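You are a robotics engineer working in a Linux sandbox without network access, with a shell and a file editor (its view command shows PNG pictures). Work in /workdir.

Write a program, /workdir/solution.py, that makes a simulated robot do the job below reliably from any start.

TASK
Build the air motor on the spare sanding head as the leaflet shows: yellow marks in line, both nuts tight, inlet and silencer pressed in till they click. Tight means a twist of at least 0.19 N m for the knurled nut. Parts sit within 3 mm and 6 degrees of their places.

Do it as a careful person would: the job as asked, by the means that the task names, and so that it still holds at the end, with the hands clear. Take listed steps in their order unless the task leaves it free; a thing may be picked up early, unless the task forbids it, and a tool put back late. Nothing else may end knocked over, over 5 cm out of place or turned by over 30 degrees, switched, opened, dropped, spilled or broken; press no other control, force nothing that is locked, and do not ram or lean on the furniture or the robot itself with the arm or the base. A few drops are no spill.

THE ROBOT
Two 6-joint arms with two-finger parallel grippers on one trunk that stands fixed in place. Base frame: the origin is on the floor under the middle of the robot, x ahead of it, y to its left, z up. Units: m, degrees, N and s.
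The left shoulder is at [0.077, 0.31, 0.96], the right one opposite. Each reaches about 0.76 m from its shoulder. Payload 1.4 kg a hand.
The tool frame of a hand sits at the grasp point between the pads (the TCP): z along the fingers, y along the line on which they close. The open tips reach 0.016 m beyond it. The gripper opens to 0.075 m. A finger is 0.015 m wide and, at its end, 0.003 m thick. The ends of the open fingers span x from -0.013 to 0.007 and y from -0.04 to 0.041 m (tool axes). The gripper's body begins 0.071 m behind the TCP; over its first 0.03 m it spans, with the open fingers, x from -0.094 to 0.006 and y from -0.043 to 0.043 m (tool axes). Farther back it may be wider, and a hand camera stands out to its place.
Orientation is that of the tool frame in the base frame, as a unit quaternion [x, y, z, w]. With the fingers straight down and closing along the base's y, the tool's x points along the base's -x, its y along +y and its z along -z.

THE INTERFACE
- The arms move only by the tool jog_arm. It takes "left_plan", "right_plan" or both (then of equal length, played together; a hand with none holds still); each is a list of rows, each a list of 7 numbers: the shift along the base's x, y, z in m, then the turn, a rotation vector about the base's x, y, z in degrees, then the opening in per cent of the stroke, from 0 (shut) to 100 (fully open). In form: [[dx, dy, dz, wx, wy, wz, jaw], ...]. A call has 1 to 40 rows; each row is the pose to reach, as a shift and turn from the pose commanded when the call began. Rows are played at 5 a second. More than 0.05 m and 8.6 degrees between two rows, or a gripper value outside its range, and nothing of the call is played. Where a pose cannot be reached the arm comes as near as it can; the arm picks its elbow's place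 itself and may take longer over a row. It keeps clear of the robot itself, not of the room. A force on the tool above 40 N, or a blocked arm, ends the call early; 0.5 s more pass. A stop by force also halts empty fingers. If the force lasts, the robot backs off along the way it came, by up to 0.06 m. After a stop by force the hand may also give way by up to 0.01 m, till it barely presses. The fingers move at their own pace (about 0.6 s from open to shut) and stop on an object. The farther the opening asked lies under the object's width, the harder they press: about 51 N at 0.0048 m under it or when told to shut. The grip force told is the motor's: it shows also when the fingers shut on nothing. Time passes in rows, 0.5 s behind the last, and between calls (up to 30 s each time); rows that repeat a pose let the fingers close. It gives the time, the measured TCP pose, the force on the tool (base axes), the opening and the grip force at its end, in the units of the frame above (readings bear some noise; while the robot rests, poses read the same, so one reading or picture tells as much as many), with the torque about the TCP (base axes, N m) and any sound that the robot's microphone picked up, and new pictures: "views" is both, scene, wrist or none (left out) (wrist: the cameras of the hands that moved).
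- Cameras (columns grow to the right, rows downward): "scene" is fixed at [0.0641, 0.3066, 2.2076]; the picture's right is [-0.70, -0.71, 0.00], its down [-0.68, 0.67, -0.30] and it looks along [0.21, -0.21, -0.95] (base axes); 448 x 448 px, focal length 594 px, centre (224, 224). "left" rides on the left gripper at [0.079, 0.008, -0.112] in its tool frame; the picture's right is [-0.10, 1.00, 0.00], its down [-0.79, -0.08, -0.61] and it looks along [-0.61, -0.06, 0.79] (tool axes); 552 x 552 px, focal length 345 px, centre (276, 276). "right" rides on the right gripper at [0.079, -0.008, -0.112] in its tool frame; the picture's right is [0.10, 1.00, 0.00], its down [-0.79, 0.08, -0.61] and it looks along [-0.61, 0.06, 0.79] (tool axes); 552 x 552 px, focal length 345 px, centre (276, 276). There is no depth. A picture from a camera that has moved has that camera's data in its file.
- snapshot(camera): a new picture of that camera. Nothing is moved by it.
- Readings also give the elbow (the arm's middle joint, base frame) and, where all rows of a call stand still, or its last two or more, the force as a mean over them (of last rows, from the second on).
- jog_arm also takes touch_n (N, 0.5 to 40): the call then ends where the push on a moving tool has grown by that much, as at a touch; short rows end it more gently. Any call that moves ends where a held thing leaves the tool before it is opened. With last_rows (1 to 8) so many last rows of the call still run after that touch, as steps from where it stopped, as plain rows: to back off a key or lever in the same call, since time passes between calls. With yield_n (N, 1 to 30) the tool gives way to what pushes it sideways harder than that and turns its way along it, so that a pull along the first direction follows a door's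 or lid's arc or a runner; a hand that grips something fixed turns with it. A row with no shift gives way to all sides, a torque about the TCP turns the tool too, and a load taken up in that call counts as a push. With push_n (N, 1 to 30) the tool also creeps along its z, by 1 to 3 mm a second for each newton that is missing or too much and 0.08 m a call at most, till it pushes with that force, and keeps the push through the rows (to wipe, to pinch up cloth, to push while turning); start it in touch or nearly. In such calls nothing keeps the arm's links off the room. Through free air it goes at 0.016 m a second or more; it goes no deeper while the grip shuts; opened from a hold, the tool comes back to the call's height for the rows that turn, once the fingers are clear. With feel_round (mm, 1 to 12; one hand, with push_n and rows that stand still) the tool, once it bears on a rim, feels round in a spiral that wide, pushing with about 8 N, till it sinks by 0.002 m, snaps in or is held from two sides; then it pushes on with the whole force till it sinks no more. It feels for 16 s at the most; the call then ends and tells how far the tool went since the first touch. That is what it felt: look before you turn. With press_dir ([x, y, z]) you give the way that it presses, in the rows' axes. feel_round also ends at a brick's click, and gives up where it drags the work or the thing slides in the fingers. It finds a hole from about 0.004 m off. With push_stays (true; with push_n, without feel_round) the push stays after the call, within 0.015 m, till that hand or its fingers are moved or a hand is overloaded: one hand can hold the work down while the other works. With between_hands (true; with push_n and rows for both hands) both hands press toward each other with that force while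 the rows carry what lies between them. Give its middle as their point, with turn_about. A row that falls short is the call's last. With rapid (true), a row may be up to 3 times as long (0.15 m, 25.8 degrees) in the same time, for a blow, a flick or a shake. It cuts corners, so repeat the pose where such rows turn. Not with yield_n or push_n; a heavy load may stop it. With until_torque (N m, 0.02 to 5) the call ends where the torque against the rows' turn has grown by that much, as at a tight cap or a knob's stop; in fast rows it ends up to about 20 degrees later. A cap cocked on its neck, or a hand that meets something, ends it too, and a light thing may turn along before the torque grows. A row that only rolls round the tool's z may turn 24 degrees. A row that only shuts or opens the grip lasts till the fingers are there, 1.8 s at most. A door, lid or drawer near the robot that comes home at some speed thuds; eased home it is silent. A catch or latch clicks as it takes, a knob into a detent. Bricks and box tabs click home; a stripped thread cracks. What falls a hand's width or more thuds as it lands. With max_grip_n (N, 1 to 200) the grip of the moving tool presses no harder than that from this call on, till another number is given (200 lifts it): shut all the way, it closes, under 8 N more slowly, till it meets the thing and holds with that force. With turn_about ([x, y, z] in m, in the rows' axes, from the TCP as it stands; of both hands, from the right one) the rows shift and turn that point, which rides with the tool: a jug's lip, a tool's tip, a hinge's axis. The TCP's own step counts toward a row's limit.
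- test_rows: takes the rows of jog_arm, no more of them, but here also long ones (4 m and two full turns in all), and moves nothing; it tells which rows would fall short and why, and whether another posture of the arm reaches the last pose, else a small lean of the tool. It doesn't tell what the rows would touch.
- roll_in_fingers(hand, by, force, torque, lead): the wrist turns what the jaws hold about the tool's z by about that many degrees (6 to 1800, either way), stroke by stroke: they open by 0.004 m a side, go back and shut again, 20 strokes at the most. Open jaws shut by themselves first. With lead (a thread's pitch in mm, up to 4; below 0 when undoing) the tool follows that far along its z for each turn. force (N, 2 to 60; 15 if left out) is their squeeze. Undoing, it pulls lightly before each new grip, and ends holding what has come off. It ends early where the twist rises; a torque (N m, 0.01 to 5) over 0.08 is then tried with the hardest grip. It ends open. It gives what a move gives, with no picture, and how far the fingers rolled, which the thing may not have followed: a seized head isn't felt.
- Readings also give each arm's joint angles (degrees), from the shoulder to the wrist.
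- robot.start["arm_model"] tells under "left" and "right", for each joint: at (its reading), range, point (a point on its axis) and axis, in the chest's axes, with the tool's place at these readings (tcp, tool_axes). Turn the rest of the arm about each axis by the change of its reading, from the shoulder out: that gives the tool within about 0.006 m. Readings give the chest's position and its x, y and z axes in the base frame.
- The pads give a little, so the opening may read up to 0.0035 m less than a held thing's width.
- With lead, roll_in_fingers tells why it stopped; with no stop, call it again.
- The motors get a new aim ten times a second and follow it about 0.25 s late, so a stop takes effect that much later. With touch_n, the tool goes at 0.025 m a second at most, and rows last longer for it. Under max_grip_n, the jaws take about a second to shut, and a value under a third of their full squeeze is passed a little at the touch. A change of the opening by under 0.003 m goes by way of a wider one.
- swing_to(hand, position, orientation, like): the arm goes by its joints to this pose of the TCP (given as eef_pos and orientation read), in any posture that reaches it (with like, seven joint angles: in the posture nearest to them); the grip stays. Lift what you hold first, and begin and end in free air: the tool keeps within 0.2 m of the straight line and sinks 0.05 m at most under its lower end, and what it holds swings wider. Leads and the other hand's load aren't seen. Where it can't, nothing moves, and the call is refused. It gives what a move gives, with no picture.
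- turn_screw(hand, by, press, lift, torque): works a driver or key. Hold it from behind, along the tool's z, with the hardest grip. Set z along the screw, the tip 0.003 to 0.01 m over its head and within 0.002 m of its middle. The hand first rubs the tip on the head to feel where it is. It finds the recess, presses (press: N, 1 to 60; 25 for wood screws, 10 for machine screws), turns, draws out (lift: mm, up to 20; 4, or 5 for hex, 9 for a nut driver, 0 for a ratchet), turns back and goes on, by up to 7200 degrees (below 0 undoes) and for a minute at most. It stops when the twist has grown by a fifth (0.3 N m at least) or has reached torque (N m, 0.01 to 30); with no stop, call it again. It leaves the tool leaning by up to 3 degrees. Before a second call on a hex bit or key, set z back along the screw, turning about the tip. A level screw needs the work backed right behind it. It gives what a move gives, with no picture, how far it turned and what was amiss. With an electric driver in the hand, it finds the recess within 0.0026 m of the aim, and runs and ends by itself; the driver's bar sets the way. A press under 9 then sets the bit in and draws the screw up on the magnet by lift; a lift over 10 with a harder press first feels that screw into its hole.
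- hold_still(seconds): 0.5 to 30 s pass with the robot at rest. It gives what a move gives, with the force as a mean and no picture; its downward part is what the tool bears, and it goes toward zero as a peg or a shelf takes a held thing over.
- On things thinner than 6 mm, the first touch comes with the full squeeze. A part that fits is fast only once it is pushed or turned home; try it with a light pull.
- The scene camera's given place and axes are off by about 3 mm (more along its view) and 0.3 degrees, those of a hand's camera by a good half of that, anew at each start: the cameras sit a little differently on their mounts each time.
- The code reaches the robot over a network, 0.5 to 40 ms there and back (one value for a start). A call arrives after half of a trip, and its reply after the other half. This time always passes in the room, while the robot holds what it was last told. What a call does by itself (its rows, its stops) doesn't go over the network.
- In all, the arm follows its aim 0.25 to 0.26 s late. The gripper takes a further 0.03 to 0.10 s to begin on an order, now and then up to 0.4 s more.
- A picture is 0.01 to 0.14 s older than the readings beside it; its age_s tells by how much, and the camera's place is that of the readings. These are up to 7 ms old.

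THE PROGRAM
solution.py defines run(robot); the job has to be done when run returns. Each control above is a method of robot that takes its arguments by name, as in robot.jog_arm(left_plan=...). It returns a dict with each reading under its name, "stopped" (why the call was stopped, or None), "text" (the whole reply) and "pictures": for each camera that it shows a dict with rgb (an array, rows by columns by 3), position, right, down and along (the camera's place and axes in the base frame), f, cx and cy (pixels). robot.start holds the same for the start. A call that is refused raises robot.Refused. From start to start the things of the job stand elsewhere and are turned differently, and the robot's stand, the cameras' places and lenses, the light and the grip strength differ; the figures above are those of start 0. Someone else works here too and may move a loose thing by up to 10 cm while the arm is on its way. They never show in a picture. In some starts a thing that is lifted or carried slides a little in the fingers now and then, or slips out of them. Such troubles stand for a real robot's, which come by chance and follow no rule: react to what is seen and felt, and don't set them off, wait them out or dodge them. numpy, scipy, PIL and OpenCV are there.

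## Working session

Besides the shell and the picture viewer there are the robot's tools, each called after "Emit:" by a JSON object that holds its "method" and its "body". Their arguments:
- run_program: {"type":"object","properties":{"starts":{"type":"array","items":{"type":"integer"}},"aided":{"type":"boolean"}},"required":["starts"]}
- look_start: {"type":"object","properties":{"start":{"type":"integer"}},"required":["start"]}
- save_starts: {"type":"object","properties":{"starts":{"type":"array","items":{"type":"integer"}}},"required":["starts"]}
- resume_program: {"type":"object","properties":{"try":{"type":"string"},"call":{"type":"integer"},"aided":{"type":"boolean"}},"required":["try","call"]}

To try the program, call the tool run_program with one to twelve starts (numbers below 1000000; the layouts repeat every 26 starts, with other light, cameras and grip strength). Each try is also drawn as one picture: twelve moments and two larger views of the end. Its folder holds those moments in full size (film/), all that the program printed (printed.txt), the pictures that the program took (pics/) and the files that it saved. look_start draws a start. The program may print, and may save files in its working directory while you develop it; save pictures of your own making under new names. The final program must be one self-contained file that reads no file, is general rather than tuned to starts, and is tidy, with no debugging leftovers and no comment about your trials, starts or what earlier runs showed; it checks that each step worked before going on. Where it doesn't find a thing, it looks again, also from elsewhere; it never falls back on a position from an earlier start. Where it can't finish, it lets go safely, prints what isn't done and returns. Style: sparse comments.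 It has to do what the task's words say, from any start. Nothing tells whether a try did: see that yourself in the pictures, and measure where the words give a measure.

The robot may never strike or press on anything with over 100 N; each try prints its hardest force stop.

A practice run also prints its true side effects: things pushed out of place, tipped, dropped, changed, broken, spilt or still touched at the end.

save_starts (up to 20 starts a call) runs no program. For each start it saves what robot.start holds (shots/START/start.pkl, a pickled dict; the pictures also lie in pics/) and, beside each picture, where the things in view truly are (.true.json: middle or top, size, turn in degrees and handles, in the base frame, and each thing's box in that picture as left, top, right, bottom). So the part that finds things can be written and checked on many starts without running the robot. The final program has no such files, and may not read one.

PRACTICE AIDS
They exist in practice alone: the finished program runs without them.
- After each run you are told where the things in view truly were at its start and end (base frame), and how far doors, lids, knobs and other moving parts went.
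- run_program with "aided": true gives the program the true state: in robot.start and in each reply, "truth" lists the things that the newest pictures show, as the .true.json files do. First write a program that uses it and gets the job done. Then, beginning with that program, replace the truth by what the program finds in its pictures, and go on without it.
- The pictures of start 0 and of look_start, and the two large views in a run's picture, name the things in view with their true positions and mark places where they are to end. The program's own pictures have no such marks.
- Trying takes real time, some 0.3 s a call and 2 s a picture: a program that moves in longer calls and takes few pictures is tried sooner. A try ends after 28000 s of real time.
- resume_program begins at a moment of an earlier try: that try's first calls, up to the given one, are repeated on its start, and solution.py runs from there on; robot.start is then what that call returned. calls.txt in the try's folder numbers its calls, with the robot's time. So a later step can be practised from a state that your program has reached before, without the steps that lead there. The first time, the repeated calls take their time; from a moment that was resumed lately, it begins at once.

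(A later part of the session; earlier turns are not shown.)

```bash
cd /workdir; cat src/m_job.py
```

```text
# ---------------------------------------------------------------- the leaflet's steps

THREAD_PITCH, NUT_TWIST = 1.25 * MM, 0.26
PATIENCE = 5
# Rounds of putting a part in: the radii of the rubs and the doubt about the part's pose that is put up with (mm).
ROUNDS = (((3.5, 4.5, 6, 5), 1.9), ((3.5, 4.5, 6, 7.5), 2.3), ((3.5, 4.5, 6, 5, 7.5), 9))


class Option:
    """A loose part as a candidate for a place; scores(fallen) ranks the holds that reach that place."""

    def __init__(self, bench, part, scores):
        self.part, self.scores = part, scores
        self.riders = [t for t in bench.things if t.kind in GRIPS and not t.built and t.middle[2] > part.middle[2] + 3 * MM
                       and part.shape.distance(apply(inv(part.pose), t.cloud - 5 * MM * UP)).min() < -1.5 * MM]
        self.spaces = {arm: bench.space(arm, [part] + self.riders) for arm in bench.arms}
        self.grasp = self.grasp_at(part.pose)
        on_motor = part.middle[2] > bench.head[2, 3] + SEAT * MM
        self.urgency = self.grasp.score * (0.5 if self.riders else 1) + 2 * on_motor - 0.1 * part.pose[0, 3]

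    def grasp_at(self, T):
        return direct_grasp(self.part.kind, T, [(score, self.spaces[space.arm], hold) for score, space, hold in self.scores(toppled(T))])


class Job(Bench):
    def survey(self):
        for arm in sorted(self.arms, key=lambda a: -abs(a.tool[1, 3])):
            arm.swing(posture(arm, *REST))
        left, right = self.arms
        views, self.head = calibrate_on_head(left, *rough_head(left), spread(60, 0, 0, 6))
        views += calibrate_on_head(right, look_round(right), self.head, spread(0, 0, 0, 0))[0]
        self.things = [Thing("head", self.head, HEAD)]
        self.take_stock(views)

    def take_stock(self, views=()):
        """Finds all that is not yet on the motor; while something is missing, it looks from elsewhere and on the head too."""
        def search_chart(chart):
            return [kind for kind, (count, *_) in STOCK.items() if not chart.find(kind, count - sum(t.kind == kind for t in chart.things))]

        fixed = [t for t in self.things if t.built or t.kind == "head"]
        for variant in range(len(LOOKOUT_CHANGES)):
            for arm in self.arms * (variant > 0 or not views):
                views = [*views, *look_round(arm, variant)] + (look_at_head(arm, self.head) if variant == 1 else [])
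                glide(arm, posture(arm, *REST))
            chart = Chart(views)
            for thing in fixed:
                chart.add(thing)
            missing = search_chart(chart)
            if missing and variant:
                found, chart = chart.things, Chart(views)
                for thing in found:
                    chart.add(thing, *[0.2] * (thing in fixed))
                missing = search_chart(chart)
            self.things, self.walls = chart.things, np.array([[0, -1, chart.grid[chart.table][:, 1].max() - 0.015]])
            keep_survey(self, views, missing)  #D
            if not missing:
                return

    def read_rotor(self, arms=None):
        """Measures how the rotor is turned and which slots hold a vane. Returns False if a vane lies on top instead."""
        rotor, vanes = self.built("rotor")[0], self.built("vane")
        views = self.views_of_head(rotor, arms)
        for view in views:
            view.screens = [s for s in view.screens if s[0] is not SHAPES["vane"]]
        refit_mate(views, rotor)
        seats = [slot @ shift(14.8 * MM) for slot in slots_of(rotor)]
        inside, between = brown_shares(views, rotor, [any(flat_distance(seat, v.pose) < 9.2 * MM for v in vanes) for seat in seats])
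        log('  rotor', round(yaw_of(rotor.pose) / DEG), inside.round(2), between.round(2), keep=(views, rotor, rotor.pose))  #D
        if between.max() < 0.45:
            self.things = [t for t in self.things if t not in vanes]
            self.things += [Thing("vane", seat, built=True) for seat, brown in zip(seats, inside) if brown > 0.45]
        return between.max() < 0.45

    def recover(self, afresh=False):
        """Draws the hands back after a mishap and, if they are empty, looks where everything is now. Afresh empties them."""
        for arm in sorted(self.arms, key=lambda a: -a.tool[2, 3]):
            self.withdraw(arm)
        for arm in self.arms:
            if arm.held and afresh:
                self.unload(arm)
        if self.built("cylinder") and len(self.built("plate")) < 2:
            eye = min(self.arms, key=lambda a: a.held is not None)
            self.watch(eye.other, self.at(0, 0, 110)[:3, 3], [eye.other.q], self.built("rotor")[0], 1.0)
            self.read_rotor([eye])
            self.park(eye)
        if not any(arm.held for arm in self.arms):
            self.take_stock()

    def withdraw(self, arm):
        if arm.held and arm.width < (GRIPS[arm.held.kind].width - 5) * MM:
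            arm.held = None
        arm.force = GRIPS[arm.held.kind].weight * UP if arm.held else np.zeros(3)
        if not arm.held and arm.width > arm.opening + 2 * MM:
            arm.grip(arm.width + 2 * RELEASE)
        low = self.at(0, 0, STUD_TOP + 45)[2, 3] - apply(arm.tool, FINGERTIP)[2]
        if low > 0:
            arm.go(shift(z=low if flat_distance(arm.tool, self.head) < 0.07 else min(low, 0.06)) @ arm.tool, 0.01)
        self.park(arm)

    def attempt(self, step):
        for mishaps in range(PATIENCE + 1):
            try:
                if mishaps:
                    self.recover(mishaps in (2, 4))
                return step()
            except Failure as trouble:
                log('TROUBLE', trouble, level=0); dump_state()  #D
                if mishaps == PATIENCE:
                    raise
                print(f"{trouble}; trying again")

    def at(self, x, y, z):
        return self.head @ shift(x * MM, y * MM, z * MM)

    def built(self, kind):
        return [t for t in self.things if t.kind == kind and t.built]

    def free_places(self, part):
        """Places on the table where the part can be put down, the handiest first; one that lay may lie again."""
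        tree = cKDTree(np.vstack([t.cloud[:, :2] for t in self.things if t is not part]))
        stances, reach = [(rot_z(yaw * DEG)) for yaw in range(0, GRIPS[part.kind].symmetry or 1, 45)], part.shape.reach
        if part.pose[2, 2] < 0.9:
            stances += [rot_z(yaw * DEG) @ lying(part.shape) for yaw in range(0, 360, 45)]
            reach = np.hypot(reach, part.shape.height / 2)
        front = max(self.head[0, 3] - 0.215 + reach, 0.25)
        grid = np.array(list(itertools.product(np.arange(front, 0.58, 0.02), np.arange(-0.42, 0.43, 0.02))))
        room = tree.query(grid)[0] - reach
        merit = np.minimum(room, 0.06) - 0.06 * norm(grid - part.pose[:2, 3]) - 0.1 * np.abs(grid[:, 0] - 0.42)
        spots = []
        for k in np.argsort(-merit):
            if room[k] > 0.012 and all(norm(grid[k] - spot) > 0.09 for spot in spots):
                spots.append(grid[k])
        return [Place(part.kind, shift(*spot, TABLE_Z) @ stance, 15) for spot in spots[:8] for stance in stances]

    def plan_detour(self, option, floor):
        """A grasp and a place on the table from which the part can be taken better."""
        part, best = option.part, (Grasp(floor, None, None, 0), None)
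        picks = [(best_pick(space, part.kind, part.pose, hold), liking, space, hold)
                 for space in option.spaces.values() for hold, liking in holds(part.kind, toppled(part.pose))]
        picks = sorted((p for p in picks if p[0].score > 0), key=lambda p: -p[0].score * p[1])[:36]
        for place in self.free_places(part):
            there = Grasp(0.0, None, None, 0)
            for grasp, liking, space, hold in picks:
                if liking * both(grasp.score, 1.8) > max(there.score, best[0].score / 1.2):
                    score = liking * both(grasp.score, place.best(space, hold)[0])
                    there = max(there, grasp._replace(score=score), key=lambda g: g.score)
            if both(there.score, 2) > best[0].score:
                score = both(there.score, option.grasp_at(place.pose).score)
                if score > best[0].score:
                    best = there._replace(score=score), place
            if picks and best[0].score > min(1.4, picks[0][0].score):
                break
        return best

    def put_down(self, arm, place):
        part, hold = arm.held, inv(arm.in_hand)
        seat = place.best(self.space(arm), hold, 5)[1]
        if seat is None:
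            raise Failure(f"the {part.kind} cannot be put down as it is held")
        self.travel(arm, arm.reach(shift(z=0.04) @ seat @ hold))
        arm.go(shift(z=-6 * MM) @ seat @ hold, 0.006)
        self.let_go(arm, arm.in_hand, 0.05)
        part.pose = nudged(seat, gap(part.pose, seat) * [1, 1, 0, 0, 0, 1])
        self.relocate(arm, part, 14 * MM)
        self.park(arm)

    def unload(self, arm):
        """Puts what the hand holds on a free spot of the table; a part that has swung is righted by the table."""
        space, places = self.space(arm), self.free_places(arm.held)
        for swing in (0, -15, 15, -30, 30, -45, 45):
            in_hand = turned_about(arm.in_hand, FINGERTIP, (0, swing * DEG, 0))
            score, place = max(((min(place.best(space, inv(in_hand))[0], 1.4), place) for place in places), key=lambda p: p[0])
            if score > 0:
                arm.in_hand = in_hand
                break
        self.put_down(arm, place)

    def set_aside(self, part):
        anywhere = Place(part.kind, self.at(0, 0, STUD_TOP + 20))
        scores = functools.lru_cache(None)(lambda fallen: place_scores([self.space(arm) for arm in self.arms], anywhere, fallen))
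        grasp, stop = self.plan_detour(Option(self, part, scores), 0.0)
        if not stop:
            raise Failure(f"the {part.kind} cannot be moved out of the way")
        log('ASIDE', part.kind, part.pose[:3, 3].round(3), stop.pose[:2, 3].round(2), grasp.arm.hand, round(grasp.score, 2), level=0)  #D
        self.pick(part, grasp)
        self.put_down(grasp.arm, stop)

    def rake(self, arm, part):
        """Hooks shut fingers over a rim of a part that is out of grasp, and slides it a step towards a better place.

        Returns False if that cannot be done.
        """
        space, tree = self.space(arm, [part]), cKDTree(np.vstack([t.guard[:, :2] for t in self.things if t is not part]))

        def room(points):
            return tree.query(points[:, :2])[0].min()

        level, goal = max(part.shape.height - 8 * MM, 4 * MM) * UP, rake_goal(space, part, room)
        for start, end in pulls(arm, part, goal, room)[:300] if goal is not None else ():
            hold = rake_hold(space, np.linspace(start, end, 4) + level)
            if hold is not None:
                break
        else:
            return False
        log('RAKE', part.kind, part.pose[:2, 3].round(3), round(yaw_of(part.pose) / DEG), start[:2].round(3), end[:2].round(3), (arm.inverse(shift(*(start + level)) @ hold) / DEG).round(), 'expect', pulls.ends[(*end,)][:2, 3].round(3), round(yaw_of(pulls.ends[(*end,)]) / DEG), level=0); self.expect = pulls.ends[(*end,)]  #D
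        on_part = apply(inv(part.pose), [start + level, end + level])
        self.travel(arm, arm.reach(shift(*(start + level + 0.04 * UP)) @ hold), MM)
        self.relocate(arm, part, 14 * MM)
        start, end = apply(upright(part.pose), on_part)
        arm.land(shift(*(start + 6 * MM * UP)) @ hold, 0.025)
        arm.force, arm.force_point = -4 * UP, FINGERTIP
        arm.follow([arm.reach(shift(*start) @ hold)] * 2 + arm.line_path(shift(*start) @ hold, shift(*end) @ hold, 4 * MM))
        arm.force = np.zeros(3)
        arm.go(shift(z=part.cloud[:, 2].max() + 0.03 - apply(arm.tool, FINGERTIP)[2]) @ arm.tool)
        self.recover()
        return True

    def fetch(self, place):
        """Takes up a part so that it can go to the place; if need be, it is first freed, drawn nearer or put down another way."""
        kind = place.kind
        for arm in self.arms:
            if arm.held and arm.held.kind == kind and place.best(self.space(arm), inv(arm.in_hand), 5)[0] > 0:
                return arm
            if arm.held:
                self.unload(arm)
        scores = functools.lru_cache(None)(lambda fallen: place_scores([self.space(arm) for arm in self.arms], place, fallen))
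        if not scores(0):
            raise Failure(f"no hand reaches the place of the {kind}")
        detours = 0
        for _ in range(14):
            options = [Option(self, part, scores) for part in self.things if part.kind == kind and not part.built]
            if not options:
                raise Lost(f"no {kind} is to be seen")
            option = max(options, key=lambda o: o.urgency)
            part, grasp = option.part, option.grasp
            near = min(self.arms, key=lambda arm: distance_from(arm, part.middle))
            if option.riders:
                self.set_aside(option.riders[0])
                continue
            far = distance_from(near, part.middle) > FAR and not graspable(option.spaces[near], kind, part.pose, 0.45)
            if far and kind not in TIPPY and self.rake(near, part):
                continue
            if detours < 2 and grasp.score < min(WORKABLE if kind in (*TIPPY, "washer") or detours else GOOD, 0.8 * scores(0)[0][0]):
                first, stop = self.plan_detour(option, 1.25 * grasp.score)
                if stop:
                    log('DETOUR', kind, part.pose[:3, 3].round(3), stop.pose[:2, 3].round(2), toppled(stop.pose), first.arm.hand, round(first.score, 2), level=0)  #D
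                    self.pick(part, first)
                    self.put_down(first.arm, stop)
                    detours += 1
                    continue
            if not grasp.arm:
                break
            log('FETCH', part.kind, part.pose[:3, 3].round(3), grasp.arm.hand, round(grasp.score, 2), 'pitch', round(np.arcsin(-grasp.tool[2, 0]) / DEG), level=0)  #D
            self.pick(part, grasp)
            return grasp.arm
        raise Failure(f"no grasp takes the {kind} to its place")

    def insert(self, place):
        """Fetches a part and leads it into its place, without letting go; if that fails, the other hand watches from elsewhere."""
        arm = self.fetch(place)
        part, hold, space = arm.held, inv(arm.in_hand), self.space(arm)
        _, seat, drop = place.best(space, hold, 5)
        if seat is None:
            raise Failure(f"the {part.kind} cannot be put in as it is held")
        entry = shift(z=place.entry) @ seat
        on_mate = inv(place.mate.pose) @ entry if place.mate else entry
        postures = [arm.reach(shift(z=z) @ seat @ hold) for z in (place.entry + 3 * MM, drop, place.entry + 0.04)]
        clear = shift(z=max(place.entry + 0.02, self.at(0, 0, STUD_TOP + 14)[2, 3] - seat[2, 3])) @ seat @ hold
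        depth = 4.2 * MM if part.kind == "washer" else np.interp(place.entry - drop, (3 * MM, 7 * MM), (0.8 * MM, 3.8 * MM))
        for again, (radii, doubt) in enumerate(ROUNDS):
            self.watch(arm, entry[:3, 3], postures, part, elsewhere=again > 0)
            self.travel(arm, arm.reach(clear))
            arm.land(shift(z=9 * MM) @ entry @ inv(arm.in_hand))
            engaged = self.engage(arm, on_mate, depth, place.mate, radii, doubt * MM)
            if engaged:
                break
            arm.go(shift(z=clear[2, 3] - arm.tool[2, 3]) @ arm.tool)
        else:
            raise Failure(f"the {part.kind} did not go in")
        carried, seat = engaged[0], shift(z=-place.entry) @ engaged[1]
        if part.kind == "rotor":
            seat[:3, 3] = place.pose[:3, 3]
        self.slide(arm, carried, shift(z=drop) @ seat)
        return arm, carried, seat

    def leave(self, arm, carried):
        part = arm.held
        top = max(self.at(0, 0, STUD_TOP)[2, 3], (arm.tool @ carried)[2, 3] + part.shape.height)
        self.let_go(arm, carried, top + 0.015 - apply(arm.tool, FINGERTIP)[2])
        part.built = True
        return part

    def stack(self, kind, y, z, entry, drops, mate=None):
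        place = Place(kind, self.at(0, y, z), entry, drops, mate and self.built(mate)[0])
        arm, carried, seat = self.insert(place)
        return self.leave(arm, carried), place.pose @ rot_z(yaw_of(inv(self.head) @ seat)), place.entry

    def vane_place(self, rotor):
        """The handiest free slot, across from the vane block, and the moves that then bring the next one there."""
        side = -1 if any(t.kind == "block" and t.pose[1, 3] < self.head[1, 3] for t in self.things) else 1
        arm = max(self.arms, key=lambda a: (bool(a.held and a.held.kind == "vane"), SIDE[a.hand] == side))
        choice = [inv(arm.in_hand)] if arm.held and arm.held.kind == "vane" else [hold for hold, _ in holds("vane")]
        slots = [s for s in slots_of(rotor) if all(flat_distance(s @ shift(15 * MM), v.pose) > 9 * MM for v in self.built("vane"))]
        slots.sort(key=lambda s: abs(wrap(yaw_of(s) + side * 114 * DEG)))
        space, options = self.space(arm), []
        for slot, end in itertools.product(slots, (166, 150, None)):
            angle = wrap(-side * end * DEG - yaw_of(slot)) if end and len(slots) > 1 else 0.0
            turns = [slot @ rot_z(a) @ inv(slot) for a in np.linspace(0, angle, 2 + int(abs(angle) / (4 * DEG)))]
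            play = 3.1 + 2.1 * np.cos(yaw_of(inv(self.head) @ slot))
            place = Place("vane", slot @ shift((14.3 + min(play / 2, 1.3)) * MM), 30, (23, 25), rotor, turns[::-8])
            options.append((min(max(place.best(space, hold)[0] for hold in choice), 0.4), place, turns))
        return max(options, key=lambda option: option[0])[1:]

    def vane(self, count):
        """Puts a vane into a free slot, so that there are so many, and with it turns the rotor on to the next slot."""
        if len(self.built("vane")) >= count:
            return
        rotor = self.built("rotor")[0]
        self.built("shaft")[0].pose = shift(*rotor.pose[:2, 3], self.at(0, 0, 58)[2, 3])
        place, turns = self.vane_place(rotor)
        arm, carried, seat = self.insert(place)
        log('  turn rotor', round(yaw_of(place.pose) / DEG), round(yaw_of(turns[-1]) / DEG))  #D
        arm.follow([arm.reach(shift(z=16 * MM) @ move @ seat @ inv(carried)) for move in turns])
        for thing in [rotor] + self.built("vane"):
            thing.pose = turns[-1] @ thing.pose
        seat, carried = turns[-1] @ seat, self.locate_held(arm, False)
        if arm.held.pose[2, 3] - seat[2, 3] > place.entry - 2.5 * MM:
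            raise Failure("the vane came out of its slot")
        vane = self.leave(arm, carried)
        for _ in range(3):
            fit = self.inspect(vane, seat, place.entry)
            height = (vane.pose[2, 3] - seat[2, 3]) * (fit.count > 30 and fit.support > 0.6)
            if not 2.5 * MM < height < 26 * MM:
                break
            self.press(vane, height)
        vane.pose = seat
        if height > 2.5 * MM or not self.read_rotor():
            self.things.remove(vane)
        if len(self.built("vane")) < count:
            raise Lost("the vane is not in its slot")

    def tighten(self, y):
        """Runs a nut down stroke by stroke; near its seat the strokes go in short pieces, till the twist is there."""
        seat, opening = self.at(0, y, 138), 34 * MM
        nut = min(self.built("nut"), key=lambda t: flat_distance(t.pose, seat))
        arm, hold, last, first = best_sweep([self.space(a, [nut]) for a in self.arms], seat[:3, 3], opening)
        if first - last < 20 * DEG:
            raise Failure("no hand has room to turn the nut")
        height = nut.pose[2, 3] - seat[2, 3]

        def tool(angle, rise=0.0):
            return shift(*seat[:3, 3]) @ shift(z=max(height, 0) + rise) @ rot_z(angle) @ hold

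        def arc(a, b):
            return np.linspace(a, b, 2 + int(abs(a - b) / (7.5 * DEG)))[1:]

        self.watch(arm, seat[:3, 3], [arm.reach(tool(a, z)) for a in np.r_[0, np.linspace(first, last, 9)] for z in (0, 0.035)], nut)
        self.travel(arm, arm.reach(tool(0, 0.035)), opening)
        arm.land(tool(0), 0.025)
        angle, idle, squeeze, near = 0.0, [0.06], 34, False
        for stroke in range(70):
            near = near or height < 0.8 * MM
            begin, end = np.clip((first, last), -35 * DEG, 35 * DEG) if near else (first, last)
            arm.follow([arm.reach(tool(a)) for a in arc(angle, begin)], ease=True)
            if stroke % 4 == 3:
                self.inspect(nut, seat, 0.012)
                height = nut.pose[2, 3] - seat[2, 3]
                near = near and height < 1.5 * MM
            arm.grip(0, squeeze if near else 20)
            arm.force, arm.force_point = -3 * UP * (height > 6.5 * MM), FINGERTIP
            angles, twists = arc(begin, end), []
            for piece in np.array_split(angles, max(len(angles) // 2, 1) if near else 1):
                arm.follow([arm.reach(tool(a)) for a in piece])
                angle = piece[-1]
                twists.append(arm.twist(seat[:3, 3]) - np.median(idle))
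                if twists[-1] > NUT_TWIST or arm.width < 0.02 or np.sum(np.greater(twists, NUT_TWIST / 2)) > 2:
                    break
            log('  stroke', stroke, round(height / MM, 1), round((begin - angle) / DEG), np.round(twists, 2), round(np.median(idle), 2), squeeze * near, arm.width)  #D
            tight, resisted = near and twists[-1] > NUT_TWIST, max(twists) > NUT_TWIST / 2 or arm.width < 0.02
            arm.force = np.zeros(3)
            arm.relax()
            arm.grip(opening)
            if tight:
                arm.go(tool(angle, 0.035))
                self.inspect(nut, seat, 0.012)
                if nut.pose[2, 3] - seat[2, 3] > 1.5 * MM:
                    raise Failure("the nut binds above its seat")
                return
            if resisted:
                near, squeeze = True, min(squeeze + 8 * near, 60)
            else:
                height -= (begin - angle) / (2 * np.pi) * THREAD_PITCH
                idle += [twists[-1] + np.median(idle)] * (not near)
        raise Failure("the nut does not get tight")

    def fitting(self, kind, x):
        def clicked():
            return any("snap" in sound or "click" in sound for sound in arm.heard)

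        cover = self.built("cover")[0]
        for arm in self.arms:
            arm.heard.clear()
        arm, carried, seat = self.insert(Place(kind, upright(cover.pose) @ shift(x * MM, 0, 16 * MM), 11, (0,), cover))
        for push in (6, 12, 20, 26):
            if not clicked():
                carried = self.locate_held(arm, True)
                log('  push', push, (gap(arm.held.pose, seat) / U).round(1))  #D
                if arm.held.pose[2, 3] - seat[2, 3] > 8 * MM:
                    raise Failure(f"the {kind} is not in its port")
                arm.force, arm.force_point = -push * UP, carried[:3, 3]
                arm.go(seat @ rot_z(yaw_of(inv(seat) @ arm.held.pose)) @ inv(carried))
        part = self.leave(arm, carried)
        return None if clicked() else (part, seat @ shift(z=MM), 0.012)

    def carry_out(self, step):
        """Does a step. If it gives back a part and its seat, that is checked, and the step is done again if the part is gone."""
        for _ in range(3):
            placed = self.attempt(step)
            if not placed or self.attempt(functools.partial(self.settle, *placed)):
                return
            log('TROUBLE', placed[0].kind, 'gone', level=-1)  #D
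            self.things.remove(placed[0])
            self.recover()
        raise Failure("the part does not stay in its place")

    def steps(self):
        do = functools.partial
        return {
            "lower bearing": do(self.stack, "bearing", 0, 62, 8, (5,)),
            "shaft": do(self.stack, "shaft", 0, 58, 12, (1,)),
            "lower end plate": do(self.stack, "plate", 0, 70, 81, (1, 10, 20)),
            "rotor": do(self.stack, "rotor", 0, 80, 48, (1, 8), "shaft"),
            "cylinder": do(self.stack, "cylinder", 0, 80, 71, (1, 8)),
            **{f"vane {count}": do(self.vane, count) for count in range(1, 6)},
            "upper end plate": do(self.stack, "plate", 0, 110, 41, (1,)),
            "upper bearing": do(self.stack, "bearing", 0, 120, 8, (1,), "shaft"),
            "cover": do(self.stack, "cover", 0, 120, 31, (1,)),
            "left washer": do(self.stack, "washer", STUD_Y, 136, 15, (9, 10.5)),
            "right washer": do(self.stack, "washer", -STUD_Y, 136, 15, (9, 10.5)),
            "left nut": do(self.stack, "nut", STUD_Y, 145.5, 5.5, (0,)),
            "tightening the left nut": do(self.tighten, STUD_Y),
            "right nut": do(self.stack, "nut", -STUD_Y, 145.5, 5.5, (0,)),
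            "tightening the right nut": do(self.tighten, -STUD_Y),
            "inlet": do(self.fitting, "inlet", -16),
            "silencer": do(self.fitting, "silencer", 16),
        }

    def stand_back(self):
        """Empties the hands and takes them clear of the work."""
        for arm in sorted(self.arms, key=lambda a: -a.tool[2, 3]):
            try:
                self.withdraw(arm)
                if arm.held:
                    self.unload(arm)
            except Failure as trouble:
                print(f"the {arm.hand} hand may not be clear: {trouble}")
```

```bash
cd /workdir/dev; ls ../runs/039* | head -30; cat lg st; ./st 039/126 4 1 2>&1 | cut -c1-200 | head -60
```

```text
../runs/039_start108:
calls.txt
ck0_68.pkl
ck10_342.pkl
ck11_396.pkl
ck12_419.pkl
ck13_446.pkl
ck14_474.pkl
ck15_498.pkl
ck16_519.pkl
ck17_642.pkl
ck18_707.pkl
ck19_851.pkl
ck1_95.pkl
ck20_871.pkl
ck21_892.pkl
ck2_118.pkl
ck3_148.pkl
ck4_174.pkl
ck5_216.pkl
ck6_243.pkl
ck7_267.pkl
ck8_291.pkl
ck9_316.pkl
film
film.png
k101.pkl
k108.pkl
k112.pkl
k118.pkl
#!/bin/bash
# lg run from to [level]
awk -v a=$2 -v b=$3 -v l=${4:-1} '$1<=l && $2>=a && $2<=b && (l>2 || $3!="tap" && $3!="camera")' /workdir/runs/$1/log.txt | cut -d' ' -f2- | sed -E 's/-?0\.([] ])/0\1/g; s/([[ -])0\./\1./g; s/  */ /g'
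#!/bin/bash
# st run step [level]: log of a step
a=$(grep "STEP $2 " /workdir/runs/$1/log.txt | cut -d' ' -f2); b=$(grep "STEP $(($2+1)) " /workdir/runs/$1/log.txt | cut -d' ' -f2); /workdir/dev/lg $1 $a ${b:-99999} ${3:-2} | grep -v " land" | sed -n '/STEP/,$p' | cut -c1-${W:-130}
grep: /workdir/runs/039/126/log.txt: No such file or directory
grep: /workdir/runs/039/126/log.txt: No such file or directory
awk: fatal: cannot open file `/workdir/runs/039/126/log.txt' for reading: No such file or directory
```

```bash
cd /workdir; cat src/e_arm.py
```

```text
# ---------------------------------------------------------------- arms

# How far a command can lead a joint before friction yields: unloaded, and more for each N m.
FRICTION = np.array([0.32, 0.28, 0.3, 0.83, 0.85, 0.95]) * DEG
LOAD_FRICTION = np.array([0.133, 0.133, 0.133, 0.25, 0.25, 0.25]) * DEG
SAG = np.array([0, 0.029, 0.025, 0.1, 0.5, 0]) * DEG
FLEX = np.array([0.02, 0.02, 0.03, 0.35, 0.5, 0.35]) * DEG
JOINT_LAG = np.array([0.17, 0.1, 0.05, 0.1, 0.15, 0.18]) * DEG
JOINT_STIFFNESS = np.array([80.0, 80.0, 80.0, 10.0, 10.0, 10.0])
# With the elbow straighter than this, the arm is slow to come to rest.
STEADY_ELBOW = 53 * DEG
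HOME_LEVERS = jacobian("left", np.array([0, 0, 90, 90, 0, 0]) * DEG)[:3]

# An arm's errors: joint offsets, flex per N m, shift and tilt of its base, shift and turn of its camera.
USUAL_ERRORS = np.r_[np.array([0, 0.1, -0.3, 0.5, 0, 0, 0, 0.04, 0.12, 0.35, 1.4, 0]) * DEG,
                     0, 0, 0, 0, -0.7 * DEG, np.zeros(6)]
ERROR_SPREAD = np.r_[np.array([0.5, 0.25, 0.4, 3.5, 2, 3.5, 0, 0.01, 0.02, 0.08, 0.35, 0]) * DEG,
                     2.5 * MM, 2.5 * MM, MM, 0.35 * DEG, 0.3 * DEG, np.full(3, 1.6 * MM), np.full(3, 0.13 * DEG)]


class Arm:
    """One arm, driven in true joint angles: its reading errors and its friction are made up for."""

    def __init__(self, robot, hand):
        self.robot, self.hand, self.other, self.heard = robot, hand, None, []
        self.set_errors(np.zeros(len(USUAL_ERRORS)))
        self.sightings, self.seen_mount = [], None
        self.way, self.trim = np.zeros(6), np.zeros(3)
        self.force, self.force_point = np.zeros(3), np.zeros(3)
        self.opening, self.held, self.in_hand, self.berth = FULL_OPENING, None, None, 0.0
        self.note(robot.start)
        self.command = self.reading.copy()

    def set_errors(self, x):
        self.errors, e = x, USUAL_ERRORS + ERROR_SPREAD * x
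        self.offset, self.flex = e[:6], e[6:12]
        stand = shift(*arm_base(self.hand))
        self.base = nudged(stand, np.r_[e[12:15] - HOME_LEVERS @ self.offset, e[15:17], 0]) @ inv(stand)
        self.into_base = inv(self.base)
        self.low = np.maximum(JOINT_LOW, COMMAND_LOW + self.offset + 2 * DEG)
        self.high = np.minimum(JOINT_HIGH, COMMAND_HIGH + self.offset - 2 * DEG)
        self.mount = nudged(CAMERA_MOUNT[self.hand], e[17:])

    def forward(self, q):
        return self.base @ forward(self.hand, q)

    def inverse(self, T):
        return inverse(self.hand, self.into_base @ T)

    def margin(self, q):
        return np.minimum(q - self.low, self.high - q).min()

    def reach(self, T):
        """Joint angles that put the fingertips where T has them; the tool leans if it has to."""
        tip = apply(T, FINGERTIP)
        across = unit(np.cross(UP, tip - arm_base(self.hand)))
        tried = []
        for lean in sorted(np.arange(-45, 30, 1.5), key=abs):
            tried.append(self.inverse(turned_about(T, tip, across * lean * DEG)))
            if self.margin(tried[-1]) > -DEG:
                break
        return np.clip(max(tried, key=self.margin), self.low - DEG, self.high + DEG)

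    def call(self, control, **arguments):
        try:
            reply = control(**arguments)
        except self.robot.Refused as refusal:
            raise Failure(f"the robot refused a move: {refusal}") from refusal
        self.note(reply)
        self.other.note(reply)
        self.heard += [line for line in reply["text"].splitlines() if line.startswith("heard")]

    def note(self, reply):
        """Takes in a reply; the joint readings are sharpened with the finer position reading."""
        self.reply = reply
        side, j = SIDE[self.hand], np.array(reply[self.hand + "_joint angles"]) * DEG
        q = np.array([-side * j[0], j[1], j[3], j[4], side * (j[5] - np.pi / 2), side * j[6]])
        J = jacobian(self.hand, q)[:3]
        miss = np.array(reply[self.hand + "_eef_pos"]) - forward(self.hand, q)[:3, 3]
        self.reading = q + J.T @ np.linalg.solve(J @ J.T + 0.015 * np.eye(3), miss)
        self.width = reply[self.hand + "_width"]

    def error(self, q):
        return self.offset + self.flex * gravity_torque(self.hand, q) - FLEX * self.effort(q)

    def effort(self, q):
        """The joint torques that exert the wanted force."""
        if not self.force.any():
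            return np.zeros(6)
        return self.force @ jacobian(self.hand, q, apply(forward(self.hand, q), self.force_point))[:3]

    def bias(self, q):
        """How far the command must lie from the joints to make up for sag and to exert the wanted force."""
        return self.effort(q) / JOINT_STIFFNESS - SAG * gravity_torque(self.hand, q)

    def band(self, q):
        return FRICTION + LOAD_FRICTION * np.abs(gravity_torque(self.hand, q) - self.effort(q))

    @property
    def strain(self):
        """What the motors pull with beyond that bias, in units of their friction."""
        q = self.reading + self.offset
        return (self.command - self.bias(q) - self.reading) / self.band(q)

    @property
    def motor(self):
        """The readings less the play by which each link trails its motor."""
        return self.reading - JOINT_LAG * np.clip(self.strain, -1, 1)

    @property
    def q(self):
        return self.motor + self.error(self.reading + self.offset)

    @property
    def tool(self):
        return self.forward(self.q)

    def swing(self, q):
        self.command = q - self.error(q)
        T = forward(self.hand, self.command)
        self.call(self.robot.swing_to, hand=self.hand, position=T[:3, 3].tolist(),
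                  orientation=Rotation.from_matrix(T[:3, :3]).as_quat().tolist())

    def pin_command(self):
        """After a stop the commanded pose is not known; this sets it to where the arm is."""
        self.way[:] = 0
        try:
            self.swing(self.reading + self.error(self.reading + self.offset))
        except Failure:
            self.command = self.reading.copy()

    def play(self, commands, openings=None, **options):
        """Plays joint commands as rows. Returns False if the robot stopped on the way."""
        openings = [self.opening] * len(commands) if openings is None else openings
        steps, last, begin = [], self.command, self.reading
        for command, opening in zip(commands, openings):
            command = np.clip(command, COMMAND_LOW, COMMAND_HIGH)
            steps += [(step, opening) for step in self.joint_path(last, command, 0.047, 8.2 * DEG)]
            last = command
        for first in range(0, len(steps), 40):
            part, origin, rows = steps[first:first + 40], forward(self.hand, self.command), []
            for command, opening in part:
                d = gap(forward(self.hand, command), origin)
                rows.append([*d[:3].tolist(), *(d[3:] / DEG).tolist(), float(np.clip(100 * opening / FULL_OPENING, 0, 100))])
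            before = self.reading  #D
            self.call(self.robot.jog_arm, **{self.hand + "_plan": rows}, **options)
            trace(self, before, part, options)  #D
            self.command, self.opening = part[-1]
            if self.reply["stopped"] or "out of reach" in self.reply["text"]:
                log('STOP', self.reply["stopped"], [l for l in self.reply["text"].split("\n") if "reach" in l], level=0)  #D
                slipped = self.held if "left the tool" in (self.reply["stopped"] or "") else None
                crowded = "meet the other arm" in self.reply["text"]
                self.pin_command()
                self.other.pin_command()
                if slipped:
                    self.held = None
                    raise Lost(f"the {slipped.kind} slipped out of the fingers")
                if crowded:
                    self.berth = self.other.berth = min(self.berth + 0.015, 0.03)
                    raise Failure("the arms came too close to each other")
                return False
        if self.reading[2] < STEADY_ELBOW - 6 * DEG and np.abs(self.reading - begin).max() > DEG:
            self.call(self.robot.hold_still, seconds=1.5)
        return True

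    def commands_for(self, path):
        """Commands that lead each joint by its friction, so that the arm itself runs along the path."""
        commands, last = [], self.q
        for q in path:
            self.way = np.clip(self.way + (q - last) / (0.12 * DEG), -1, 1)
            commands.append(self.resting_command(q) + self.way * (self.band(q) + JOINT_LAG))
            last = q
        return commands

    def follow(self, path, ease=False, **options):
        """Runs along the postures. With ease, the motors let off at the end and friction holds the arm."""
        begin, commands = self.q, self.commands_for(path)
        first_way = np.clip((path[0] - begin) / (0.12 * DEG), -1, 1)
        taut = self.reading + self.bias(begin) + 0.8 * first_way * self.band(begin)
        slack = commands[-1] - self.way * (self.band(path[-1]) + JOINT_LAG) * [0.3, 1, 1, 1, 1, 1]
        return self.play([taut] + commands + commands[-1:] + [slack] * ease, **options)

    def go(self, goal, step=0.012, **options):
        return self.follow(self.line_path(self.tool, goal, step), **options)

    def land(self, goal, rise=14 * MM):
        """Comes down on the goal with every joint on the move, which leaves the least to friction.

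        What it misses by is allowed for at the next landing.
        """
        aim = shift(*self.trim) @ goal
        tip, q = apply(aim, FINGERTIP), self.reach(aim)
        out = unit((tip - arm_base(self.hand)) * [1, 1, 0])
        twists = [DEG * (2 * (out - UP) + lean * np.cross(UP, out)) for lean in (0, -1.5, 1.5, -3, 3)]
        high = max((shift(z=14 * MM) @ turned_about(aim, tip, twist) for twist in twists),
                   key=lambda T: min(np.abs(self.reach(T) - q)[1:4].min(), 1.5 * DEG))
        stops = [self.tool] + [shift(z=rise - 14 * MM) @ high] * int(rise > 18 * MM) + [high]
        path = [step for a, b in zip(stops, stops[1:]) for step in self.line_path(a, b, 0.012)]
        self.follow(path + self.line_path(high, aim, 4.9 * MM), ease=True)
        miss = apply(goal, FINGERTIP) - apply(self.tool, FINGERTIP)
        self.trim = np.clip(self.trim + 0.65 * np.clip(miss, -4 * MM, 4 * MM), -6 * MM, 6 * MM)
        log('   land', ((self.q - q) / DEG).round(2), (-miss / MM).round(1), 'q3', round(self.q[2] / DEG), level=2)  #D

    def grip(self, opening, squeeze=200):
        self.play([self.command] * 2, [opening] * 2, max_grip_n=squeeze)

    def shake(self):
        """Rocks the joints just beyond their friction, so that a part that binds can find its way."""
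        centre = self.command - self.way * (self.band(self.q) + JOINT_LAG) * [1, 0, 1, 1, 1, 1]
        reach = self.band(self.q) * [1.2, 0, 0.9, 1.5, 1.5, 1.5]
        self.play([centre + reach * np.cos(k * np.pi / 3 + np.array([0, 0, 1.6, 1.6, 0, 3])) for k in range(12)] + [centre])
        self.way *= [0, 1, 0, 0, 0, 0]

    def rub(self, goal, radius, push, way=1, roundness=1.0):
        """Comes down on the goal and circles round it under a light push, so that a part finds its hole.

        With less roundness the circles get narrower along the line on which the fingers close.
        """
        commands, weight = self.commands_for(self.line_path(self.tool, goal, 2 * MM)), self.force
        self.force = weight - push * UP
        radii = radius * np.interp(np.arange(32), (0, 20, 28, 31), (0.3, 1, 0.6, 0))
        spiral = radii * np.exp(0.9j * way * np.arange(32) + 1j * radius / MM)
        across = unit(goal[:3, 1] * [1, 1, 0])
        moves = np.outer(spiral.real, np.cross(across, UP)) + np.outer(roundness * spiral.imag, across)
        commands += self.commands_for([self.reach(shift(*move) @ goal) for move in moves])
        self.way[:] = 0
        self.play(commands[:1] + commands + [self.resting_command(self.reach(goal))])
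        self.force = weight

    def resting_command(self, q):
        return q - self.error(q) + self.bias(q)

    def relax(self):
        self.way[:] = 0
        self.play([self.reading + self.bias(self.q)])

    def joint_path(self, start, goal, step=0.04, turn_step=7.5 * DEG):
        count = 1
        while True:
            path = [start + (goal - start) * i / count for i in range(count + 1)]
            poses = [forward(self.hand, q) for q in path]
            gaps = np.array([gap(a, b) for a, b in zip(poses[1:], poses)])
            excess = max(norm(gaps[:, :3]).max() / step, norm(gaps[:, 3:]).max() / turn_step)
            if excess <= 1:
                return path[1:]
            count = max(count + 1, int(count * excess))

    def line_path(self, start, goal, step):
        d = gap(goal, start)
        count = 1 + int(max(norm(d[:3]) / step, norm(d[3:]) / (6 * DEG)))
        return [self.reach(nudged(start, d * (i + 1) / count)) for i in range(count)]

    def view(self):
        view = View(self.robot.snapshot(camera=self.hand)["pictures"][self.hand], self.tool @ self.mount, self.mount, self.width)
        view.arm, view.motor, view.opening = self, self.motor, self.width
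        return view

    def camera_at(self, motor):
        return self.forward(motor + self.error(motor + self.offset)) @ self.mount

    def find_fingers(self, views):
        """Places the camera on the hand by the outline of the open fingers, dark in all the views."""
        view = views[0]
        picture = dict(rgb=np.max([v.rgb for v in views], axis=0), f=view.focal, cx=view.centre[0] + 0.5, cy=view.centre[1] + 0.5)
        view = View(picture, self.mount, self.mount, FULL_OPENING)
        view.hand = None
        start = search([view], FINGER_OUTLINE, np.eye(4), 4 * MM, 0.4 * MM)[0]
        fit = Fit([view], FINGER_OUTLINE, np.eye(4), spread(2, 2, 0, 0), start=start)
        if fit.support > 0.8:
            self.seen_mount = inv(fit.pose) @ self.mount

    def calibrate(self, head, head_spread):
        """Fits the arm's errors to its sightings of the head. Returns the head's pose."""
        weights = []
        for motor, _, covariance in self.sightings:
            J = jacobian(self.hand, motor, head[:3, 3])
            weights.append(np.linalg.cholesky(np.linalg.inv(2 * covariance + (0.06 * DEG) ** 2 * J @ J.T)).T)

        def misses(x):
            self.set_errors(x[6:])
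            place = nudged(head, head_spread @ x[:6])
            rows = [w @ gap(self.camera_at(motor) @ seen, place) for w, (motor, seen, _) in zip(weights, self.sightings)]
            if self.seen_mount is not None:
                rows.append(np.r_[(self.mount @ inv(self.seen_mount))[:3, 3] / (0.15 * MM), 0, 0, 0])
            return np.array(rows)

        x = np.r_[np.zeros(6), self.errors]
        for tolerance in (100, 20, 6, 6):
            r = misses(x)
            trust = 1 / np.sqrt(1 + (norm(r)[:, None] / tolerance) ** 2)
            J = np.array([((misses(x + 1e-4 * e) - r) * trust).ravel() / 1e-4 for e in np.eye(len(x))])
            x = x - np.linalg.solve(J @ J.T + np.eye(len(x)), J @ (r * trust).ravel() + x)
        self.set_errors(x[6:])
        return nudged(head, head_spread @ x[:6])

    def twist(self, point):
        """The torque on the tool about the upright line through the point."""
        force, torque = (np.array(self.reply[self.hand + name]) for name in ("_force", "_ft_torque"))
        return (torque + np.cross(self.tool[:3, 3] - point, force))[2]
```

```bash
cd /workdir/dev; W=200 ./st 039_start126 4 2 2>&1 | head -60; echo; W=200 ./st 039_start124 9 2 | head -90
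```

```text
164 STEP 4 163 None
164 RAKE cylinder [.796 .367] 127 [.781 .373] [.68 .445] [5. 77. 53. -4. -9. -96.] expect [.7 .429] 113
166 relocate cylinder [1.3 .9 -.3 -.1 .1 .2] .9 187
206 STOCK missing [] []
206 RAKE cylinder [.758 .383] 126 [.744 .378] [.651 .365] [5. 71. 59. 7. -8. -98.] expect [.675 .367] 116
208 relocate cylinder [1.6 -1. .1 -.1 .2 .4] .89 203
247 STOCK missing [] []
247 DETOUR cylinder [.678 .368 .74] [.58 .22] 0 left 1.11
249 relocate cylinder [1.3 0 .5 .2 0 -.2] .8 191
251 relocate cylinder [-.3 .2 .7 .3 0 .7] .74 191
251 pick miss [-1. 3.4 -1.5] [.6 .5 .8]
253 relocate cylinder [-.6 -.4 .1 0 .2 -.2] .76 190
253 pick miss [.3 .8 1.6] [.2 .3 0]
254 width 57.9 8.9 45.2
257 STOP stopped in row 9 (left hand): the held thing left the tool; the commanded pose is now the measured one []
259 TROUBLE the cylinder slipped out of the fingers
295 STOCK missing [] []
295 FETCH cylinder [.57 .222 .74] left .98 pitch 45
297 relocate cylinder [.2 .1 .7 .2 0 -.1] .79 206
299 relocate cylinder [.9 0 .3 .1 0 0] .77 206
299 pick miss [2.2 .3 -.5] [.1 -.3 -.1]
301 relocate cylinder [.5 .3 -.1 0 0 0] .83 206
301 pick miss [1.4 1.6 -.3] [.3 -.2 .2]
302 pick miss [-.2 .2 .2] [.1 -.3 0]
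303 width 58.0 10.3 44.8
306 STOP stopped in row 10 (left hand): the held thing left the tool; the commanded pose is now the measured one []
308 TROUBLE the cylinder slipped out of the fingers
344 STOCK missing ['cylinder'] []
394 STOCK missing ['cylinder'] []
428 STOCK missing ['cylinder'] []
428 TROUBLE no cylinder is to be seen
462 STOCK missing ['cylinder'] []
512 STOCK missing ['cylinder'] []
546 STOCK missing ['cylinder'] []
546 TROUBLE no cylinder is to be seen
580 STOCK missing ['cylinder'] []
630 STOCK missing ['cylinder'] []
664 STOCK missing ['cylinder'] []
664 TROUBLE no cylinder is to be seen
698 STOCK missing ['cylinder'] []
748 STOCK missing ['cylinder'] []
782 STOCK missing ['cylinder'] []
782 TROUBLE no cylinder is to be seen
782 Traceback (most recent call last):

343 STEP 9 595 None
343 DETOUR vane [.587 .297 .747] [.43 .14] 0 left 1.56
345 relocate vane [-.5 .2 0 -.4 -.4 .8] .23 36
347 relocate vane [0 0 0 0 0 0] .0 39
347 TROUBLE the vane is not where it was
353 mate [-.4 .3 .1 0 -.1 -.3] .75 199
353 rotor -3 [1. 1. 1. 1. .15] [.01 .01 0 0 .01]
388 STOCK missing [] [('vane', .91, 90), ('inlet', .76, 0)]
388 FETCH vane [.586 .292 .759] left .43 pitch -5
391 relocate vane [0 0 0 0 0 0] .0 0
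394 relocate vane [-.5 1.4 0 .6 .1 0] .38 65
394 pick miss [-.1 .3 -3.5] [.1 .5 0]
397 relocate vane [-.7 1.1 0 .5 .1 -1.6] .45 60
397 pick miss [-3.9 -.9 -6.4] [0 1.1 .1]
399 pick miss [3.3 0 -2.1] [0 0 -.1]
401 pick miss [-3.2 -.9 -2.5] [-.3 1.1 0]
403 pick miss [.1 -2.3 -2.4] [-.1 .8 -.2]
406 touch 3.8 [0 .35 -.94]
408 width 1.9 .2 39.1
412 TROUBLE the fingers missed the vane
417 mate [.2 .2 .1 0 -.2 .5] .84 201
417 rotor -3 [.99 .98 1. 1. 0] [0 0 0 .01 0]
452 STOCK missing [] [('vane', .96, 90), ('inlet', .73, 0)]
452 TROUBLE no grasp takes the vane to its place
454 mate [-.2 -.2 .1 0 -.1 -.3] .73 198
454 rotor -3 [1. 1. 1. 1. .22] [.01 0 0 .01 .01]
489 STOCK missing [] [('vane', .84, 90), ('inlet', .77, 90)]
489 DETOUR vane [.589 .318 .759] [.42 .4] 90 left .56
492 relocate vane [-.1 0 0 0 0 .5] .25 65
495 relocate vane [.7 -.6 0 -1.2 -.2 -1.7] .29 58
495 pick miss [-2.1 2.4 -8.7] [-.3 .5 0]
498 relocate vane [.8 -.6 0 -1.5 -.4 -.9] .26 66
498 pick miss [1. 2.6 4.6] [.1 -.2 .4]
500 pick miss [-.1 -1.1 .3] [-.4 -.2 0]
503 touch .8 [.1 -.89 -.44]
505 width 1.9 -2.8 51.9
508 TROUBLE the fingers missed the vane
513 mate [.1 .3 0 0 -.1 -.1] .81 200
513 rotor -3 [1. 1. 1. 1. .04] [0 0 0 0 0]
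548 STOCK missing [] [('vane', .88, 90), ('inlet', .77, 90)]
548 DETOUR vane [.592 .318 .759] [.42 .4] 90 left .63
551 relocate vane [.8 .1 0 0 0 -2.8] .27 66
554 relocate vane [1.2 -.8 0 -1.9 -.4 -3.7] .29 66
554 pick miss [-1.8 3.2 -1.8] [0 .1 .4]
557 relocate vane [1.5 -.7 0 -1.7 -.3 -3.6] .33 66
557 pick miss [0 .6 -1.] [0 -.1 0]
559 touch -3.0 [.13 -.87 -.47]
560 width 1.7 -.5 51.5
563 TROUBLE the fingers missed the vane
568 mate [-.1 -.1 .1 0 -.1 0] .79 199
568 rotor -3 [1. 1. 1. 1. .19] [.01 0 0 0 0]
603 STOCK missing [] [('vane', .87, 90), ('inlet', .8, 90)]
603 TROUBLE no grasp takes the vane to its place
603 Traceback (most recent call last):
```

```bash
cd /workdir/dev; cat show.py | head -60; ls ../runs/039_start124 | tr '\n' ' ' | cut -c1-1500; python3 show.py 039_start124 345 347 394 397 pad=120 size=450 cols=4
```

```text
"show.py run n... [pad=] [size=]: overlays of kept views"
from lib import *
o=dict(pad=1.6,size=300,cols=4,raw=0); o.update({k:float(v) for k,v in (x.split('=') for x in sys.argv if '=' in x)}); ims=[]; lab=[]; run=sys.argv[1]
for n in [x for x in sys.argv[2:] if '=' not in x]:
    if 'start' in n: run=n; continue
    views,kind,T0,T,_,H=kept(run,n)
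    for v in views:
        c=v.project(apply(T,SHAPES[kind].cloud)); b=(*(c.max(0)+c.min(0))/2,min(np.ptp(c,axis=0).max()/2*o['pad'],300))
        ims.append(overlay(v,[(SHAPES[kind],T if not o['raw'] else shift(z=9)),(HEAD,H if not o['raw'] else shift(z=9))],int(o['size']),box=b)); lab.append(n+v.arm.hand[0])
mont(ims,'/workdir/view/a.png',min(int(o['cols']),len(ims)),labels=lab)
calls.txt ck0_68.pkl ck1_89.pkl ck2_112.pkl ck3_139.pkl ck4_189.pkl ck5_215.pkl ck6_242.pkl ck7_272.pkl ck8_316.pkl ck9_343.pkl film film.png k102.pkl k106.pkl k112.pkl k114.pkl k116.pkl k118.pkl k128.pkl k131.pkl k139.pkl k142.pkl k144.pkl k146.pkl k154.pkl k157.pkl k161.pkl k165.pkl k169.pkl k175.pkl k178.pkl k182.pkl k189.pkl k192.pkl k194.pkl k196.pkl k204.pkl k207.pkl k215.pkl k217.pkl k219.pkl k221.pkl k228.pkl k232.pkl k235.pkl k240.pkl k242.pkl k244.pkl k246.pkl k248.pkl k257.pkl k262.pkl k265.pkl k270.pkl k272.pkl k274.pkl k276.pkl k278.pkl k288.pkl k294.pkl k298.pkl k305.pkl k308.pkl k314.pkl k316.pkl k318.pkl k320.pkl k322.pkl k329.pkl k333.pkl k336.pkl k341.pkl k343.pkl k345.pkl k347.pkl k353.pkl k391.pkl k394.pkl k397.pkl k417.pkl k454.pkl k492.pkl k495.pkl k498.pkl k513.pkl k551.pkl k554.pkl k557.pkl k568.pkl k70.pkl k72.pkl k74.pkl k81.pkl k84.pkl k89.pkl k91.pkl k93.pkl k95.pkl log.txt pics printed.txt solution.py st347.pkl st412.pkl st452.pkl st508.pkl st563.pkl st603.pkl survey388.pkl survey452.pkl survey489.pkl survey548.pkl survey603.pkl survey68.pkl trace.pkl truth.pkl 
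```

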